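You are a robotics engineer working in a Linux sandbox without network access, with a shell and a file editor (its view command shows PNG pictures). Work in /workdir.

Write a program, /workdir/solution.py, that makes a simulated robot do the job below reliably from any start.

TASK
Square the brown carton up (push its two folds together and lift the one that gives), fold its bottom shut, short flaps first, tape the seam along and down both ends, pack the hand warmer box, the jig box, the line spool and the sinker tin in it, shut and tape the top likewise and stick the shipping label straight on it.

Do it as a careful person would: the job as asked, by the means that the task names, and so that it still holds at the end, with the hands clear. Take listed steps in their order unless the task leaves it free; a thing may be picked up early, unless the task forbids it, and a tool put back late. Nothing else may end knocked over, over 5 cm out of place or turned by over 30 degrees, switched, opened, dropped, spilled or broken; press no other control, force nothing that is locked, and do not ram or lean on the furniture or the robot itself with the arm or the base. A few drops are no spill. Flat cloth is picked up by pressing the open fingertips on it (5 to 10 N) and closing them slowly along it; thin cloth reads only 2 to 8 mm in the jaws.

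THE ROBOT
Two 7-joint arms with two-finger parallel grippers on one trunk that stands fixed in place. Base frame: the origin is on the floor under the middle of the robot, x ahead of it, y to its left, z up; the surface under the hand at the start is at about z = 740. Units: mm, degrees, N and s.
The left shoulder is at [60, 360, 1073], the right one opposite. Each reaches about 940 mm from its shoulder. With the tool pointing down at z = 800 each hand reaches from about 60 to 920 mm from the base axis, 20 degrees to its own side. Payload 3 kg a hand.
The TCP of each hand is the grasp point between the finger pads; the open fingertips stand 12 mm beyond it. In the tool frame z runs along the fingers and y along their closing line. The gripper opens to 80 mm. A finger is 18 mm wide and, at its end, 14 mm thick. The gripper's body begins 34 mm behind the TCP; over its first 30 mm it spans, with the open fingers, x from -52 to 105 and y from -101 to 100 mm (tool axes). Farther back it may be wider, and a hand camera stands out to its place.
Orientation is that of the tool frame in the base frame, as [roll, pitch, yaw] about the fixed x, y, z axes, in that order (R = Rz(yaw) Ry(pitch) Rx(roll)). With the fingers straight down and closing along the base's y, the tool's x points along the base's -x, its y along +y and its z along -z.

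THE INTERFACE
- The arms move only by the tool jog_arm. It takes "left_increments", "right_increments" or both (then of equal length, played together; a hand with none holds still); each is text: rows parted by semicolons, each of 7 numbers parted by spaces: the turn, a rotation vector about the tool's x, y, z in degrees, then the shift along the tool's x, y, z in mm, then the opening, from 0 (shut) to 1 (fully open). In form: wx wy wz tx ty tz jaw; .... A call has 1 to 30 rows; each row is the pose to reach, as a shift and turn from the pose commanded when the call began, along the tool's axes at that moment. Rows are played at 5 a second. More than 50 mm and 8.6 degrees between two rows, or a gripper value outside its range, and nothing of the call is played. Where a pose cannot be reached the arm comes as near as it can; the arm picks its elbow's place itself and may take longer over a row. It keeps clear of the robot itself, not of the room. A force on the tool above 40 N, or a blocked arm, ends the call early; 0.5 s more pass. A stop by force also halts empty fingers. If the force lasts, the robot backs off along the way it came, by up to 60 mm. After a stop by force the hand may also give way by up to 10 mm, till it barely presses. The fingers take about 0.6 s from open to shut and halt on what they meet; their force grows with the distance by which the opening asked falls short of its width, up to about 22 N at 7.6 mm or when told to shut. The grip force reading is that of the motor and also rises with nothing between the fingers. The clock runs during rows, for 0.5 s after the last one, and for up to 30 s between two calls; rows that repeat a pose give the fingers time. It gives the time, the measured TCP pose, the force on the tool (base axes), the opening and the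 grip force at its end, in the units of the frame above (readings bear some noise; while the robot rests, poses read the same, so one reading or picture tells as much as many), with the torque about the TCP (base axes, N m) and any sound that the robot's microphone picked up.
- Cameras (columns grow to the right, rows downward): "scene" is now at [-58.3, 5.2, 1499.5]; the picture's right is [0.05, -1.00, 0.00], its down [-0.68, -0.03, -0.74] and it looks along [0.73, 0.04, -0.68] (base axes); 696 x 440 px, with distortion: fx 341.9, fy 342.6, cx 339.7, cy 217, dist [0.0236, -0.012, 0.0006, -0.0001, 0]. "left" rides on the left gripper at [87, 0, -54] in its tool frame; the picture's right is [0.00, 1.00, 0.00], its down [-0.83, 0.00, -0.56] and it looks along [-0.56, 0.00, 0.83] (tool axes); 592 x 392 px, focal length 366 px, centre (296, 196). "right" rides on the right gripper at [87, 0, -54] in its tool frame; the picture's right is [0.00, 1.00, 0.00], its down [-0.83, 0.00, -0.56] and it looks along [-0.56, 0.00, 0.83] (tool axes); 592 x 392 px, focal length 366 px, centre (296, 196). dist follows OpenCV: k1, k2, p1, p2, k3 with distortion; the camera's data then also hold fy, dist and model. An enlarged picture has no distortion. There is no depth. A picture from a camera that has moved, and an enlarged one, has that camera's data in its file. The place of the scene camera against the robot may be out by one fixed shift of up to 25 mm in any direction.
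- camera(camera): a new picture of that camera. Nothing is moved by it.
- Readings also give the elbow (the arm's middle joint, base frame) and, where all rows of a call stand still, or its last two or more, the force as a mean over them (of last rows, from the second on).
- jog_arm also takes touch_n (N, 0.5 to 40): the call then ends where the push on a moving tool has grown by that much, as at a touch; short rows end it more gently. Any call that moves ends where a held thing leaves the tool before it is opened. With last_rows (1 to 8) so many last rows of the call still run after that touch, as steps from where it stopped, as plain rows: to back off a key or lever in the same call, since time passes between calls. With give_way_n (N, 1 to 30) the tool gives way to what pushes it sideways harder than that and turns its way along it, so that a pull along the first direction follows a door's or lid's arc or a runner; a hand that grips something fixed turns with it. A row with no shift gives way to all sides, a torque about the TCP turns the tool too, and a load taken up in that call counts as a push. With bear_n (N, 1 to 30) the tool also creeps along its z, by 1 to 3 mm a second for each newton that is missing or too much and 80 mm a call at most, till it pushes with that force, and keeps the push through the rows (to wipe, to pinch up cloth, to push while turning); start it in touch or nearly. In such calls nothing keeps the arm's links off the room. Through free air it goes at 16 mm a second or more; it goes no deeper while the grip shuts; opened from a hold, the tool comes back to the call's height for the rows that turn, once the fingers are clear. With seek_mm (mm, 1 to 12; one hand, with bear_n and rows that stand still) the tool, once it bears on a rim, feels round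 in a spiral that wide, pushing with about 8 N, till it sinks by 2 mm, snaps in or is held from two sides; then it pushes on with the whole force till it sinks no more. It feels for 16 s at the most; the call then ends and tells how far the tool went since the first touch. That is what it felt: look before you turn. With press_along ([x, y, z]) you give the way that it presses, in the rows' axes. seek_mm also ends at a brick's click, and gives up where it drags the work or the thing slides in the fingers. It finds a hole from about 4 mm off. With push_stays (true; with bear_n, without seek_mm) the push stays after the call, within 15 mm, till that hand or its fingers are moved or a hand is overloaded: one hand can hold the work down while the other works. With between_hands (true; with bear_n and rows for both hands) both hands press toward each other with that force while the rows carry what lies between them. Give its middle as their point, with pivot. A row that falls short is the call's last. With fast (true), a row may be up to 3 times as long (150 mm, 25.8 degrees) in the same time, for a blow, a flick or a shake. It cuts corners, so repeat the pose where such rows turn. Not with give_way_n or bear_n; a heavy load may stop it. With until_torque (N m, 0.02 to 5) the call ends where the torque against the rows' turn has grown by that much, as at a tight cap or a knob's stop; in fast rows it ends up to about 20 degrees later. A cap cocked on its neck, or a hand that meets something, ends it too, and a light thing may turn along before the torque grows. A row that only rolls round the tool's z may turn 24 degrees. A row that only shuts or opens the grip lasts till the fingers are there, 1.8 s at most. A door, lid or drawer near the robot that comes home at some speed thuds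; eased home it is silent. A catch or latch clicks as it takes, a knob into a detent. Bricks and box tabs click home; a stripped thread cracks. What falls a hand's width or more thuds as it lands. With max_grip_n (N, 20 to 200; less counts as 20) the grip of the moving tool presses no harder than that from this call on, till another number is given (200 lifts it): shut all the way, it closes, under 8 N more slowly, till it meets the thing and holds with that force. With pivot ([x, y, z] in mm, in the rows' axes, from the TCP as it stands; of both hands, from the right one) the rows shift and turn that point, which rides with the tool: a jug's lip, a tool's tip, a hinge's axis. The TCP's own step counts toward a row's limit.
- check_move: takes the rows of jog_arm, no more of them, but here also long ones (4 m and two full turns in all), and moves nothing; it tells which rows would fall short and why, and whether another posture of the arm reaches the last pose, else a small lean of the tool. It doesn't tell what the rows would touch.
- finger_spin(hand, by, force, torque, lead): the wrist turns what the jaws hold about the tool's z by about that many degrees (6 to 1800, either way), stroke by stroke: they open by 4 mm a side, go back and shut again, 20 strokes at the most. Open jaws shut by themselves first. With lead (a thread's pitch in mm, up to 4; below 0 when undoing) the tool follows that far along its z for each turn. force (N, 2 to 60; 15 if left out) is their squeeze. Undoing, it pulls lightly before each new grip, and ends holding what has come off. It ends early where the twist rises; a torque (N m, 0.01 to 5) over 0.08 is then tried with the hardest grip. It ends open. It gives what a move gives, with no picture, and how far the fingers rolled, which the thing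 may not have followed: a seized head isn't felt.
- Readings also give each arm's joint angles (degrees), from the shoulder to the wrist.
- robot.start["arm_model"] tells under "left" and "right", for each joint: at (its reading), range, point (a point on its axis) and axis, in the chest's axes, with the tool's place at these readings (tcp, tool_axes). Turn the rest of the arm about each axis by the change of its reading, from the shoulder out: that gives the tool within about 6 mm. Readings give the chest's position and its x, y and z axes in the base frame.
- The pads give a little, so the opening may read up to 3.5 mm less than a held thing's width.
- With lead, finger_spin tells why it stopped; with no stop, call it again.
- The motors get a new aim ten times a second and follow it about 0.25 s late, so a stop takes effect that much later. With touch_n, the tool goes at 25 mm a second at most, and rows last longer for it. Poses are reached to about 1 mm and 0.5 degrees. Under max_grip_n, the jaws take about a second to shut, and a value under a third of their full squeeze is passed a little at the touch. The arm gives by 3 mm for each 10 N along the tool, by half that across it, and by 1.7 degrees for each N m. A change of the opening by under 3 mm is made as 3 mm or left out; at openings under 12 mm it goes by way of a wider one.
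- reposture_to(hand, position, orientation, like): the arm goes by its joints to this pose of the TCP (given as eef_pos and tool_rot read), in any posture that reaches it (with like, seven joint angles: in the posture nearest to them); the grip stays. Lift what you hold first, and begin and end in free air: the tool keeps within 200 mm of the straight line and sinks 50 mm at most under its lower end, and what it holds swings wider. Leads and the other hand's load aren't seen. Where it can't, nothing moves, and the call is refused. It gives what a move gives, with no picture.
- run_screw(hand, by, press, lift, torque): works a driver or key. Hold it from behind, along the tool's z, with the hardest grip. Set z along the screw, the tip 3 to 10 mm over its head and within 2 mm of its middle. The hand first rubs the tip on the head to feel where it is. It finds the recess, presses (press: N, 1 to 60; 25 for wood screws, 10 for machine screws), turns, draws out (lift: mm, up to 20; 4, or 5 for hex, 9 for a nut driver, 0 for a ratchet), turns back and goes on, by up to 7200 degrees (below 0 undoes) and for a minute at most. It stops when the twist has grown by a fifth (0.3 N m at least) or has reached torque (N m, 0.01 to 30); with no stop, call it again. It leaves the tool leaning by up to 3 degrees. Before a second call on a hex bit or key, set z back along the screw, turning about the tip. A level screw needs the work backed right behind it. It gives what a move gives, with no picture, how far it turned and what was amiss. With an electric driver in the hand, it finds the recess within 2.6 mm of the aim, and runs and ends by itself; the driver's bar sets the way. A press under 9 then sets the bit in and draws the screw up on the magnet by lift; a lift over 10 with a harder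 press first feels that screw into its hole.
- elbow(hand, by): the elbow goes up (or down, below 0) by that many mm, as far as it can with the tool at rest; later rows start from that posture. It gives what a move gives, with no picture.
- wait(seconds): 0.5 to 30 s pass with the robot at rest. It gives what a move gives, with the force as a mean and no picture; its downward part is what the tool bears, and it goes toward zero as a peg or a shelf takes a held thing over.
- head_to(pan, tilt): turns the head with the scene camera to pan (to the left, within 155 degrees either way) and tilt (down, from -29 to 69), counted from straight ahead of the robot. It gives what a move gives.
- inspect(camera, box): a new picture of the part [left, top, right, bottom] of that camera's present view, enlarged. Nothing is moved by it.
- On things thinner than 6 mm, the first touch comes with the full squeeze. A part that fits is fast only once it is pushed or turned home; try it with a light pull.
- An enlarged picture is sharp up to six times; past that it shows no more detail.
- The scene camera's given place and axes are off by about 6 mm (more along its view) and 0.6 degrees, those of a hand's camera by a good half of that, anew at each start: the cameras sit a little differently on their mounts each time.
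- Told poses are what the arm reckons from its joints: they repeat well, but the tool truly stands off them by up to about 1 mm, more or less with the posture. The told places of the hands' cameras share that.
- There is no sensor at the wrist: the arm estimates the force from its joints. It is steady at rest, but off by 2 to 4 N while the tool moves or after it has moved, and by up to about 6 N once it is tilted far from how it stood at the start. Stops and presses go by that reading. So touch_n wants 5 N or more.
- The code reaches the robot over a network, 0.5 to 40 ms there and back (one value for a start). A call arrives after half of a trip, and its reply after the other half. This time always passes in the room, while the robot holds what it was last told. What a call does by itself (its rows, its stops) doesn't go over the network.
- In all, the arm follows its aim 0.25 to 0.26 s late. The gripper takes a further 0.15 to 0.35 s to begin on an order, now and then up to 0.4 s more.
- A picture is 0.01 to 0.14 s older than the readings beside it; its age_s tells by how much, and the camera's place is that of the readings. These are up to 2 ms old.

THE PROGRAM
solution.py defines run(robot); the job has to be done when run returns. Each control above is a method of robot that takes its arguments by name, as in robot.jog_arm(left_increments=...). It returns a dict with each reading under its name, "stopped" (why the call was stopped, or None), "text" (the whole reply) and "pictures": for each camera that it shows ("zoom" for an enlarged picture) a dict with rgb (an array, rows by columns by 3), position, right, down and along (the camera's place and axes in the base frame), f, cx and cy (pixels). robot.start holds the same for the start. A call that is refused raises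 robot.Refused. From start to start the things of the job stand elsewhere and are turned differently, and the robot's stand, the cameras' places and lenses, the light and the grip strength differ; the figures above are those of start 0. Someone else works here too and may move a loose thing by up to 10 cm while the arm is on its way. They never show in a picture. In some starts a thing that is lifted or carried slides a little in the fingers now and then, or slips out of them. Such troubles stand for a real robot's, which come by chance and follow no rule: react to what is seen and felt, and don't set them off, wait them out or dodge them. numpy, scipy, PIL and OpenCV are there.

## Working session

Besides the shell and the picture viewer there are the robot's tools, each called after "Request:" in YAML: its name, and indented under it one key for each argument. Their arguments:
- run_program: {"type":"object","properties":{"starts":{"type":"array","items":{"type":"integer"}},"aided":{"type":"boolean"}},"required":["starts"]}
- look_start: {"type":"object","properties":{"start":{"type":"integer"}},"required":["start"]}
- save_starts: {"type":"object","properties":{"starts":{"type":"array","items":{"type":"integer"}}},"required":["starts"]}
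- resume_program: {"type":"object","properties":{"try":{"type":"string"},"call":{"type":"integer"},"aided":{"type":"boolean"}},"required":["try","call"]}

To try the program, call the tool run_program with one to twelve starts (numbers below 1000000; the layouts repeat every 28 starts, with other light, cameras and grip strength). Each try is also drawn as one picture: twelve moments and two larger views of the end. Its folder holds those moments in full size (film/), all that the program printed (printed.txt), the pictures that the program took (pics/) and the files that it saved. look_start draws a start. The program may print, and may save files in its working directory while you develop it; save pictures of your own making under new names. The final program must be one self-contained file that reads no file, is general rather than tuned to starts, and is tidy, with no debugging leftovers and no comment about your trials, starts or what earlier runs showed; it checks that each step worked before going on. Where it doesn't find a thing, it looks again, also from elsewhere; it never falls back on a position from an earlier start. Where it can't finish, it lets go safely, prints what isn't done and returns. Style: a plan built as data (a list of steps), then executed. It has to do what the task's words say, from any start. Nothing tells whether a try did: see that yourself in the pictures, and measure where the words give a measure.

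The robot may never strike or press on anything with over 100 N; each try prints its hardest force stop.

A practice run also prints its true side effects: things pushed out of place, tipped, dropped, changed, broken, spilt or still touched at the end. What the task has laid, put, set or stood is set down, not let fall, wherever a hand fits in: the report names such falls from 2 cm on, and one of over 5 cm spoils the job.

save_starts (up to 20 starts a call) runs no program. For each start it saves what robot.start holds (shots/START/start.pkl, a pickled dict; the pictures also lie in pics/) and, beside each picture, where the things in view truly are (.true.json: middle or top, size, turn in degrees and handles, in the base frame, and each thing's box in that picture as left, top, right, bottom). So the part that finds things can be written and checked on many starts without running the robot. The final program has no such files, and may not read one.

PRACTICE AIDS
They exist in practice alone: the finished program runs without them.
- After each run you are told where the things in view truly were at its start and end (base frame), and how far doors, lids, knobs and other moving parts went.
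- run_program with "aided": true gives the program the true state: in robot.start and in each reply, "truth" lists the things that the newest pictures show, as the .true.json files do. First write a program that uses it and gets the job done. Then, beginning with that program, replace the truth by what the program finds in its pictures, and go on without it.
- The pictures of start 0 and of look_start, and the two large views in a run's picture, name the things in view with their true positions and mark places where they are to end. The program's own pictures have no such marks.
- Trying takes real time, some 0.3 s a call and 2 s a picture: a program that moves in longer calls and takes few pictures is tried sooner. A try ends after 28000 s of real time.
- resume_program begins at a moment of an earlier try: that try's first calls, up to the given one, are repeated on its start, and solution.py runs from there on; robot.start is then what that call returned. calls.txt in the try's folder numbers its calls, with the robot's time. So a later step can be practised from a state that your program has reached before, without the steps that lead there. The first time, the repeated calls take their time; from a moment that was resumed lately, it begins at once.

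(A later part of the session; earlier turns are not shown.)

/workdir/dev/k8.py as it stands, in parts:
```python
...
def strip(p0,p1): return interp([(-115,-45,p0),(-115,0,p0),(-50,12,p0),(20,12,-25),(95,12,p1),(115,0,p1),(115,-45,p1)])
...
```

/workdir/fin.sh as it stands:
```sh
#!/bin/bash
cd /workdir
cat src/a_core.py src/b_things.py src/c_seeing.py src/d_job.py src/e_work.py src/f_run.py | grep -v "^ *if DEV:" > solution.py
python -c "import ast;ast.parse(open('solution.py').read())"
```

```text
start 75: the program ran to its end; ended at 1017 s after 604 calls; force stops 0; side effects: sinker tin was let fall 2 cm into its place; picture: runs/089_start75/film.png
truly, at the start (base frame, mm): brown carton middle [650.0, -125.0, 742.0], turned -90.0 degrees; hand warmer box middle [650.0, 74.0, 757.0], turned -63.0 degrees; brown carton inside top [605.0, -125.0, 818.0], turned -90.0 degrees; jig box middle [537.0, 93.0, 753.0], turned 72.0 degrees; line spool middle [499.0, 245.0, 752.0], turned -159.0 degrees; sinker tin middle [600.0, 209.0, 754.0], turned -42.0 degrees; shipping label middle [798.0, 132.0, 815.0], turned -121.0 degrees; label feeder middle [820.0, 118.0, 777.0], turned -121.0 degrees; brown carton back wall middle [650.0, -275.0, 751.0], turned to 178.0 degrees (shut 90.0, open 0.0); brown carton back bottom flap middle [561.0, -275.0, 751.0], turned to 0.0 degrees (shut 90.0, open 0.0); brown carton right bottom flap middle [565.0, -300.0, 744.0], turned to -0.0 degrees (shut 90.0, open 0.0); brown carton back top flap middle [739.0, -275.0, 751.0], turned to 0.0 degrees (shut 90.0, open 0.0); brown carton front bottom flap middle [561.0, -125.0, 742.0], turned to 0.0 degrees (shut 90.0, open 0.0); brown carton left wall middle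 [650.0, -100.0, 748.0], turned to 2.0 degrees (shut 90.0, open 0.0); brown carton left bottom flap middle [565.0, -100.0, 748.0], turned to 0.0 degrees (shut 90.0, open 0.0); brown carton front top flap middle [739.0, -125.0, 742.0], turned to 0.0 degrees (shut 90.0, open 0.0)
truly, at the end (base frame, mm): brown carton middle [672.0, -27.0, 792.0], turned -65.0 degrees; shipping label middle [628.0, -44.0, 845.0], turned -155.0 degrees
truly, parts that move: brown carton back wall turns from 90 (shut) to 0 (open) degrees: 178 at the start, 45 to 178 on the way, 90.3 at the end; brown carton back bottom flap turns from 90 (shut) to 0 (open) degrees: 0 at the start, -2.9 to 90.3 on the way, 90 at the end; brown carton right bottom flap turns from 90 (shut) to 0 (open) degrees: -0 at the start, -0 to 139.1 on the way, 89.7 at the end; brown carton back top flap turns from 90 (shut) to 0 (open) degrees: 0 at the start, -87.1 to 90.3 on the way, 90 at the end; brown carton front bottom flap turns from 90 (shut) to 0 (open) degrees: 0 at the start, 0 to 90.3 on the way, 90 at the end; brown carton left wall turns from 90 (shut) to 0 (open) degrees: 2 at the start, 2 to 135.1 on the way, 89.7 at the end; brown carton left bottom flap turns from 90 (shut) to 0 (open) degrees: 0 at the start, 0 to 139.8 on the way, 89.7 at the end; brown carton front top flap turns from 90 (shut) to 0 (open) degrees: 0 at the start, -84.5 to 90.3 on the way, 90.3 at the end
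0@0; 1@31 [590. -60.] 118; 2@31; 3@117; 4@138; 5@158; drift 1 -0.3 -0.6 -0.1 0.2 -1.4 -2.3 -1.6 -9.0 -1.6 cccoff -0/48 -2/48 6@171 snap; 7@245; 8@272; 9@293; 10@310; 11@324; 12@357; 13@386; 14@416; 15@449; 16@467; drift 2 -1.3 -0.3 -0.4 0.1 -1.8 -2.3 -2.4 -9.9 -1.5 ccccoff -1/47 -1/47 17@480 snap; label [ 5.3 -1.   0.1  6.1] 0.7 0.01 stuck (array([-2.2,  2.9]), np.float64(0.4)) 18@555; 19@603;

start 76: the program ran to its end; ended at 1126 s after 683 calls; force stops 0; side effects: jig box was let fall 3 cm into its place; sinker tin was let fall 3 cm into its place; picture: runs/089_start76/film.png
truly, at the start (base frame, mm): brown carton middle [600.0, -225.0, 742.0], turned -90.0 degrees; hand warmer box middle [644.0, 13.0, 757.0], turned -117.0 degrees; brown carton inside top [555.0, -225.0, 818.0], turned -90.0 degrees; jig box middle [534.0, 169.0, 753.0], turned 1.0 degrees; line spool middle [480.0, -43.0, 752.0], turned 157.0 degrees; sinker tin middle [630.0, 121.0, 754.0], turned 55.0 degrees; shipping label middle [771.0, -64.0, 815.0], turned -64.0 degrees; brown carton back bottom flap middle [511.0, -375.0, 751.0], turned to 0.0 degrees (shut 90.0, open 0.0); brown carton front bottom flap middle [511.0, -225.0, 742.0], turned to 0.0 degrees (shut 90.0, open 0.0); brown carton left bottom flap middle [515.0, -200.0, 748.0], turned to 0.0 degrees (shut 90.0, open 0.0); brown carton back wall middle [600.0, -375.0, 751.0], turned to 178.0 degrees (shut 90.0, open 0.0); brown carton left wall middle [600.0, -200.0, 748.0], turned to 2.0 degrees (shut 90.0, open 0.0); brown carton left top flap middle [685.0, -200.0, 748.0], turned to 0.0 degrees (shut 90.0, open 0.0); brown carton back top flap middle [689.0, -375.0, 751.0], turned to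 0.0 degrees (shut 90.0, open 0.0); brown carton front top flap middle [689.0, -225.0, 742.0], turned to 0.0 degrees (shut 90.0, open 0.0); blue tape gun middle [642.0, -601.0, 769.0], turned -2.0 degrees
truly, at the end (base frame, mm): brown carton middle [605.0, 49.0, 792.0], turned -61.0 degrees; shipping label middle [567.0, 26.0, 845.0], turned -151.0 degrees
truly, parts that move: brown carton back bottom flap turns from 90 (shut) to 0 (open) degrees: 0 at the start, -2.9 to 90.3 on the way, 90 at the end; brown carton front bottom flap turns from 90 (shut) to 0 (open) degrees: 0 at the start, 0 to 90.3 on the way, 90 at the end; brown carton left bottom flap turns from 90 (shut) to 0 (open) degrees: 0 at the start, 0 to 142.8 on the way, 89.7 at the end; brown carton back wall turns from 90 (shut) to 0 (open) degrees: 178 at the start, 45 to 178 on the way, 90.7 at the end; brown carton left wall turns from 90 (shut) to 0 (open) degrees: 2 at the start, 2 to 135.1 on the way, 89.3 at the end; brown carton left top flap turns from 90 (shut) to 0 (open) degrees: 0 at the start, -80.7 to 138.6 on the way, 89.9 at the end; brown carton back top flap turns from 90 (shut) to 0 (open) degrees: 0 at the start, -87.4 to 90.3 on the way, 90 at the end; brown carton front top flap turns from 90 (shut) to 0 (open) degrees: 0 at the start, -85.2 to 90.3 on the way, 90.3 at the end
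0@0; 1@31 [580. -80.] 118; 2@31; 3@151; 4@174; 5@194; drift 2 -0.9 -0.1 0.0 -0.0 -0.8 -0.2 0.1 -6.6 -0.3 ccccoff -1/47 -2/48 6@207 snap; 7@285; 8@312; 9@333; 10@354; 11@368; 12@401; 13@433; 14@464; 15@495; 16@513; drift 2 -1.1 push 11 -0.9 0.0 0.1 -1.0 -0.2 0.1 -5.5 -0.2 ccccoff -0/48 -2/48 17@526 snap; label [ 5.9 -1.8  0.3 -6. ] 0.71 0.02 stuck (array([2.2, 0.8]), np.float64(-0.2)) 18@606; 19@680;

start 77: the program ran to its end; ended at 1075 s after 628 calls; force stops 0; side effects: jig box was let fall 3 cm into its place; picture: runs/089_start77/film.png
truly, at the start (base frame, mm): brown carton middle [700.0, -125.0, 742.0], turned -90.0 degrees; hand warmer box middle [655.0, 124.0, 757.0], turned 45.0 degrees; brown carton inside top [655.0, -125.0, 818.0], turned -90.0 degrees; jig box middle [666.0, 28.0, 753.0], turned 3.0 degrees; line spool middle [575.0, 276.0, 752.0], turned 67.0 degrees; sinker tin middle [688.0, 278.0, 754.0], turned -10.0 degrees; shipping label middle [795.0, 92.0, 815.0], turned -100.0 degrees; brown carton back bottom flap middle [611.0, -275.0, 751.0], turned to 0.0 degrees (shut 90.0, open 0.0); brown carton right bottom flap middle [615.0, -300.0, 744.0], turned to -0.0 degrees (shut 90.0, open 0.0); brown carton front bottom flap middle [611.0, -125.0, 742.0], turned to 0.0 degrees (shut 90.0, open 0.0); brown carton left bottom flap middle [615.0, -100.0, 748.0], turned to 0.0 degrees (shut 90.0, open 0.0); label feeder middle [821.0, 87.0, 777.0], turned -100.0 degrees; brown carton back wall middle [700.0, -275.0, 751.0], turned to 178.0 degrees (shut 90.0, open 0.0); brown carton left wall middle [700.0, -100.0, 748.0], turned to 2.0 degrees (shut 90.0, open 0.0)
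truly, at the end (base frame, mm): brown carton middle [703.0, -24.0, 792.0], turned -61.0 degrees; hand warmer box middle [620.0, 0.0, 764.0], turned -133.0 degrees; brown carton inside top [636.0, -61.0, 748.0], turned -61.0 degrees; jig box middle [645.0, -117.0, 760.0], turned 46.0 degrees; line spool middle [590.0, -75.0, 758.0], turned 121.0 degrees; sinker tin middle [682.0, -40.0, 759.0], turned -137.0 degrees; shipping label middle [610.0, -77.0, 845.0], turned 29.0 degrees
truly, parts that move: brown carton back bottom flap turns from 90 (shut) to 0 (open) degrees: 0 at the start, -2.9 to 90.3 on the way, 90 at the end; brown carton right bottom flap turns from 90 (shut) to 0 (open) degrees: -0 at the start, -0 to 140.9 on the way, 89.7 at the end; brown carton front bottom flap turns from 90 (shut) to 0 (open) degrees: 0 at the start, 0 to 90.3 on the way, 90 at the end; brown carton left bottom flap turns from 90 (shut) to 0 (open) degrees: 0 at the start, 0 to 142.2 on the way, 89.7 at the end; brown carton back wall turns from 90 (shut) to 0 (open) degrees: 178 at the start, 45 to 178 on the way, 90.5 at the end; brown carton left wall turns from 90 (shut) to 0 (open) degrees: 2 at the start, 2 to 135.1 on the way, 89.5 at the end; brown carton left top flap turns from 90 (shut) to 0 (open) degrees: 0 at the start, -80 to 138.7 on the way, 89.9 at the end; brown carton front top flap turns from 90 (shut) to 0 (open) degrees: 0 at the start, -85.8 to 90.3 on the way, 90.2 at the end
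0@0; 1@32 [630. -60.] 120; 2@32; 3@130; 4@151; 5@171; drift 1 0.2 -1.6 -0.3 0.1 -0.8 -1.0 -0.5 -8.7 -0.3 cccoff -2/47 -4/49 6@184 snap; 7@259; 8@286; 9@307; 10@325; 11@340; 12@372; 13@402; 14@432; 15@463; 16@480; drift 1 0.3 -1.9 -0.6 -0.0 -0.9 -0.8 -0.2 -8.8 -0.6 cccoff -2/47 -2/47 17@495 snap; label [ 5.7  2.8 -0.  10. ] 0.71 0.02 stuck (array([-1.8, -0.3]), np.float64(0.0)) 18@572; 19@627;

start 78: the program ran to its end; ended at 1114 s after 655 calls; force stops 0; side effects: hand warmer box was let fall 2 cm into its place; picture: runs/089_start78/film.png
truly, at the start (base frame, mm): hand warmer box middle [690.0, 24.0, 757.0], turned -68.0 degrees; brown carton inside top [655.0, -225.0, 818.0], turned -90.0 degrees; jig box middle [582.0, 1.0, 753.0], turned -64.0 degrees; line spool middle [627.0, 182.0, 752.0], turned 156.0 degrees; sinker tin middle [737.0, 165.0, 754.0], turned -68.0 degrees; shipping label middle [856.0, -12.0, 815.0], turned -75.0 degrees; brown carton left bottom flap middle [615.0, -200.0, 748.0], turned to 0.0 degrees (shut 90.0, open 0.0); brown carton front bottom flap middle [611.0, -225.0, 742.0], turned to 0.0 degrees (shut 90.0, open 0.0); brown carton back bottom flap middle [611.0, -375.0, 751.0], turned to 0.0 degrees (shut 90.0, open 0.0); brown carton right bottom flap middle [615.0, -400.0, 744.0], turned to -0.0 degrees (shut 90.0, open 0.0); brown carton left wall middle [700.0, -200.0, 748.0], turned to 2.0 degrees (shut 90.0, open 0.0); brown carton back wall middle [700.0, -375.0, 751.0], turned to 178.0 degrees (shut 90.0, open 0.0); label feeder middle [881.0, -5.0, 777.0], turned -75.0 degrees; brown carton left top flap middle [785.0, -200.0, 748.0], turned to 0.0 degrees (shut 90.0, open 0.0);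 brown carton front top flap middle [789.0, -225.0, 742.0], turned to 0.0 degrees (shut 90.0, open 0.0); brown carton back top flap middle [789.0, -375.0, 751.0], turned to 0.0 degrees (shut 90.0, open 0.0)
truly, at the end (base frame, mm): brown carton middle [707.0, -209.0, 792.0], turned -81.0 degrees; shipping label middle [663.0, -215.0, 845.0], turned -170.0 degrees; brown carton right top flap middle [642.0, -285.0, 839.0], turned to 89.9 degrees (shut 90.0, open 0.0); brown carton back top flap middle [594.0, -229.0, 843.0], turned to 90.0 degrees (shut 90.0, open 0.0)
truly, parts that move: brown carton left bottom flap turns from 90 (shut) to 0 (open) degrees: 0 at the start, 0 to 141.6 on the way, 89.7 at the end; brown carton front bottom flap turns from 90 (shut) to 0 (open) degrees: 0 at the start, 0 to 90.3 on the way, 90 at the end; brown carton back bottom flap turns from 90 (shut) to 0 (open) degrees: 0 at the start, -2.9 to 90.3 on the way, 90 at the end; brown carton right bottom flap turns from 90 (shut) to 0 (open) degrees: -0 at the start, -0 to 144.1 on the way, 89.7 at the end; brown carton left wall turns from 90 (shut) to 0 (open) degrees: 2 at the start, 2 to 135.1 on the way, 89.5 at the end; brown carton back wall turns from 90 (shut) to 0 (open) degrees: 178 at the start, 45 to 178 on the way, 90.5 at the end; brown carton left top flap turns from 90 (shut) to 0 (open) degrees: 0 at the start, -80.5 to 138.5 on the way, 89.9 at the end; brown carton front top flap turns from 90 (shut) to 0 (open) degrees: 0 at the start, -85.2 to 90.3 on the way, 90.2 at the end
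0@0; 1@31 [630. -60.] 120; 2@31; 3@138; 4@159; 5@179; drift 0 -0.6 -0.3 -0.0 0.0 -0.6 -0.7 -0.2 -7.7 -0.3 cccoff -2/48 -4/48 6@192 snap; 7@268; 8@295; 9@316; 10@334; 11@350; 12@384; 13@413; 14@443; 15@474; 16@492; drift 0 0.2 -0.8 -0.2 0.1 -0.6 -0.4 -0.2 -7.8 -0.3 cccoff -2/48 -2/47 17@507 snap; label [ 7.5 -1.6  0.   7.8] 0.71 0.01 stuck (array([1.2, 2.4]), np.float64(0.2)) 18@587; 19@654;

start 79: the program ran to its end; ended at 1281 s after 757 calls; force stops 0; side effects: hand warmer box was let fall 2 cm into its place; line spool was let fall 3 cm into its place; sinker tin was let fall 3 cm into its place; picture: runs/089_start79/film.png
truly, at the start (base frame, mm): brown carton middle [650.0, -225.0, 742.0], turned -90.0 degrees; hand warmer box middle [616.0, -62.0, 757.0], turned -77.0 degrees; brown carton inside top [605.0, -225.0, 818.0], turned -90.0 degrees; jig box middle [682.0, 48.0, 753.0], turned -4.0 degrees; line spool middle [528.0, -35.0, 752.0], turned 67.0 degrees; sinker tin middle [561.0, 111.0, 754.0], turned 53.0 degrees; shipping label middle [812.0, -35.0, 815.0], turned -96.0 degrees; brown carton back bottom flap middle [561.0, -375.0, 751.0], turned to 0.0 degrees (shut 90.0, open 0.0); brown carton back wall middle [650.0, -375.0, 751.0], turned to 178.0 degrees (shut 90.0, open 0.0); brown carton back top flap middle [739.0, -375.0, 751.0], turned to 0.0 degrees (shut 90.0, open 0.0); blue tape gun middle [683.0, -571.0, 769.0], turned 23.0 degrees; brown carton front bottom flap middle [561.0, -225.0, 742.0], turned to 0.0 degrees (shut 90.0, open 0.0); brown carton left bottom flap middle [565.0, -200.0, 748.0], turned to 0.0 degrees (shut 90.0, open 0.0); brown carton left wall middle [650.0, -200.0, 748.0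], turned to 2.0 degrees (shut 90.0, open 0.0); label feeder middle [838.0, -38.0, 777.0], turned -96.0 degrees; brown carton front top flap middle [739.0, -225.0, 742.0], turned to 0.0 degrees (shut 90.0, open 0.0)
truly, at the end (base frame, mm): brown carton middle [710.0, -169.0, 792.0], turned -71.0 degrees; shipping label middle [663.0, -184.0, 845.0], turned -161.0 degrees
truly, parts that move: brown carton back bottom flap turns from 90 (shut) to 0 (open) degrees: 0 at the start, -2.9 to 90.3 on the way, 90 at the end; brown carton back wall turns from 90 (shut) to 0 (open) degrees: 178 at the start, 45 to 178 on the way, 90.6 at the end; brown carton back top flap turns from 90 (shut) to 0 (open) degrees: 0 at the start, -87.4 to 90.3 on the way, 90 at the end; brown carton front bottom flap turns from 90 (shut) to 0 (open) degrees: 0 at the start, 0 to 90.3 on the way, 90 at the end; brown carton left bottom flap turns from 90 (shut) to 0 (open) degrees: 0 at the start, 0 to 145.1 on the way, 89.7 at the end; brown carton left wall turns from 90 (shut) to 0 (open) degrees: 2 at the start, 2 to 135.1 on the way, 89.4 at the end; brown carton front top flap turns from 90 (shut) to 0 (open) degrees: 0 at the start, -84.4 to 90.3 on the way, 90.3 at the end; brown carton left top flap turns from 90 (shut) to 0 (open) degrees: 0 at the start, -80.4 to 138.7 on the way, 89.9 at the end
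0@0; 1@31 [590. -60.] 118; 2@31; 3@141; 4@162; 5@182; drift 1 -0.5 -1.3 -0.0 -0.1 -1.1 -1.0 -0.6 -9.0 -0.1 cccoff -0/48 -2/46 6@195 snap; 7@274; 8@301; 9@322; 10@339; 11@353; 12@385; 13@414; 14@444; 15@475; 16@493; tape the top: stopped (right hand): the held thing left the tool; the commanded pose is now the measured one
   at #529
rests 5978/0.35/0.07 8364/0.38/0.04 1871/0.17/0.02 15010/0.60/0.00 drift 1 -0.4 -1.9 -0.0 -0.1 -0.3 -0.7 -0.2 -8.9 -0.5 cccoff 0/47 -0/48 17@506 snap; label [ 9.1 -1.4 -0.5  6.4] 0.74 0.0 stuck (array([-4.2,  1.5]), np.float64(-0.2)) 18@686; 19@756;
```

```bash
cd /workdir && ./fin.sh && python - <<'E'
import ast,re,collections
s=open('solution.py').read(); t=ast.parse(s)
print('lines',s.count('\n'),'long',[i+1 for i,l in enumerate(s.split('\n')) if len(l)>120])
print('DEV' in s, re.findall(r'\b(open|pickle|truth|TODO)\b\(?',s))
words=collections.Counter(re.findall(r'[A-Za-z_]\w*',s))
defs=[n.name for n in ast.walk(t) if isinstance(n,(ast.FunctionDef,ast.ClassDef))]
for n in t.body:
    if isinstance(n,ast.Assign):
        defs+=[x.id for tg in n.targets for x in ast.walk(tg) if isinstance(x,ast.Name)]
    if isinstance(n,(ast.Import,ast.ImportFrom)): defs+=[(a.asname or a.name) for a in n.names]
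print('unused',[d for d in defs if words[d]<2])
for f in ast.walk(t):
    if isinstance(f,ast.FunctionDef):
        st={x.id for x in ast.walk(f) if isinstance(x,ast.Name) and isinstance(x.ctx,ast.Store)}|{a.arg for a in f.args.args}
        ld={x.id for x in ast.walk(f) if isinstance(x,ast.Name) and isinstance(x.ctx,ast.Load)}
        u=st-ld-{'_','self'}
        if u: print(f.name,u)
print([l for l in s.split('\n') if '#' in l and '----' not in l])
print([l.strip() for l in s.split('\n') if 'print(' in l])
E
cp solution.py dev/final_v3.py; diff dev/final_v2.py dev/final_v3.py
```

```text
lines 2673 long []
False ['open', 'open', 'open']
unused ['run']
["# The carton's flaps are folded out of the way as the hands go, so the links may come nearer to it.", '# The robot keeps its arms this far apart; what a hand holds may come nearer by the allowance.', '# The items are packed in two rows, each of a box and a round thing.', "# The tape gun's frame: x from the handle to the roller, z along the roller's axis.", '# Ranges of hue, saturation and value, once the picture is tinted so that the table has its colour.']
['def footprint(box):', 'return np.vstack([sweep(squaring_script(flat, offset, first)), footprint(flat_box(flat)), *wall])', 'return np.vstack([footprint(box(start.toward(end, share))) for share in (0, 0.33, 0.67, 1)])', 'footprint(standing_box((0, 0), 0, 230, 180, 0))])', 'footprint(lying_box(lying)), footprint(carton_box(self.site.level(UPRIGHT), spread=75))])', 'return min(gap_to(footprint(box._replace(centre=box.centre + (end.p - spot.p) * share)), boxes)', 'avoid = np.vstack([self.reserved, footprint(self.extent)])', 'self.put(name, self.free_spot(name, np.vstack([avoid, footprint(self.extent)])))', 'self.make_room(carried(self.carton, spot), footprint(lying_box(spot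)))', 'print("%s: %s" % (title, trouble))', 'self.put(name, self.free_spot(name, footprint(self.extent)))', 'print("Not done: " + "; ".join(title for title, *_ in PLAN[number:]))', 'print("The carton is packed, taped and labelled.")']
521,525d520
<         def length(way):
<             joints = np.vstack([joint_line(a, b) for a, b in zip(way, way[1:])])
<             tool = ARMS[hand].chain(joints)[-1][0]
<             return 10 * len(joints) + np.linalg.norm(np.diff(tool, axis=0), axis=1).sum()
< 
528,531c523,551
<         if free(start, goal):
<             return [start, goal]
<         ways = [search_path(start, goal, free, self.rng) for _ in range(4)]
<         return min((way for way in ways if way), key=length, default=None)
---
>         ways = [ends] if free(start, goal) else [search_path(start, goal, free, self.rng) for _ in range(4)]
>         way = min((way for way in ways if way is not None), key=lambda way: self.toll(hand, way), default=None)
>         return way if way is None or self.load[hand] is None else self.straightened(hand, way, free)
> 
>     def toll(self, hand, way):
>         """How long a path is, and how far it swings a load out of the straight line or lifts it."""
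>         joints = np.linspace(way[:-1], way[1:], 7, axis=1).reshape(-1, 7)
>         p, R = ARMS[hand].chain(joints)[-1]
>         length = 3.3 * np.abs(np.diff(joints, axis=0)).max(1).sum() + np.linalg.norm(np.diff(p, axis=0), axis=1).sum()
>         if self.load[hand] is None:
>             return length
>         load = p + R @ self.load[hand][:, :3].mean(0)
>         line = np.linspace(load[0], load[-1], 60)
>         aside = np.linalg.norm(load[:, None, :2] - line[:, :2], axis=2).min(1)
>         stray = np.hypot(2.5 * np.maximum(aside - 20, 0), np.maximum(load[:, 2] - line[:, 2].max(), 0))
>         return length + 4 * (stray.max() + stray.mean())
> 
>     def straightened(self, hand, way, free):
>         """Bends a path, by small random changes, so that it carries its load low and straight."""
>         way = np.vstack([way[0], *(joint_line(a, b, 35)[1:] for a, b in zip(way, way[1:]))])
>         toll, places, ease = self.toll(hand, way), np.arange(len(way)), ARMS[hand].ease
>         for _ in range(200 * (len(way) - 2)):
>             bump = np.exp(-((places - self.rng.uniform(0, len(way) - 1)) / self.rng.uniform(0.5, len(way) / 2)) ** 2)
>             bump[[0, -1]] = 0
>             bent = way + np.outer(bump, self.rng.normal(0, self.rng.uniform(1, 9), 7))
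>             if (self.toll(hand, bent) < toll - 3 and (ease(bent) >= np.minimum(ease(way), 12)).all()
>                     and all(map(free, bent, bent[1:]))):
>                 way, toll = bent, self.toll(hand, bent)
>         return way
736c756
<             dict(left=[fold_block(flat, offset, 12)], step=4)]
---
>             dict(left=[fold_block(flat, offset, 12)], step=2)]
1141c1161
<             {helper: [dab(carton, -42, 25, 0.45)], "step": 25}, {helper: [dab(carton, -42, -3, 0.45)], "step": 4},
---
>             {helper: [dab(carton, -42, 25, 0.45)], "step": 25}, {helper: [dab(carton, -42, -3, 0.45)], "step": 3},
1152c1172
<         ways.append([dab(carton, along, up, jaw) for along in places for up in (14, 4, -3, -3, -3, 14)])
---
>         ways.append([dab(carton, along, up, jaw) for along in places for up in (11, 5, 2, -0.5, -3, -3, -3, 11)])
1654,1655c1674,1676
<         """Tells from two sides whether a thing is near a point, and how it rests there."""
<         views = [self.look_from(HANDS[int(point[1] < -100)], point, yaw, 360, (25, 40)) for yaw in (50, -50)]
---
>         """Tells from three sides whether a thing is near a point, and how it rests there."""
>         views = self.eyes.look(point, 300, ["scene"])
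>         views += [self.look_from(HANDS[int(point[1] < -100)], point, yaw, 360, (25, 40)) for yaw in (50, -50)]
1661c1682
<         best = int(np.argmax([found.score * (1.05 if k == 0 else 1) for k, found in enumerate(fits)]))
---
>         best = int(np.argmax([found.score * (1 - 2 * found.wrong + 0.03 * (k == 0)) for k, found in enumerate(fits)]))
2028,2029c2049,2061
<         self.mover.perform(max(scripts, key=lambda script: min(self.margin(script), gap_to(sweep(script), boxes))))
<         self.forget(name)
---
>         worths = [min(self.margin(script), gap_to(sweep(script), boxes) + 15) for script in scripts]
>         if max(worths) < -4:
>             self.draw_out(name)
>         else:
>             self.mover.perform(scripts[np.argmax(worths)])
>             self.forget(name)
> 
>     def top_of(self, name):
>         spot, kind = self.spots[name], self.tipped.get(name, KINDS[name])
>         if name != GUN:
>             return spot.at(up=kind.z - TABLE)
>         roll = spot.p + yawed(spot.yaw) @ kind.rest @ ROLL
>         return roll + Z * (55 if kind.on_edge else 27 if name in self.tipped else 23)
2042,2043c2074
<         top = (spot.at(up=ITEMS[name].height / 2) if name in ITEMS else
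<                spot.at(37, 7.5, 29) if name in self.tipped else spot.at(37, -7.5, 23))
---
>         top = self.top_of(name)
2047c2078
<         scripts = [draw_script(hand, top, shift, yaw, lean) for lean in (10, 25, 40) for yaw in range(0, 360, 30)]
---
>         scripts = [draw_script(hand, top, shift, yaw, lean) for lean in (10, 25, 40, 55) for yaw in range(0, 360, 30)]
2050a2082
>             self.forget(name)
```

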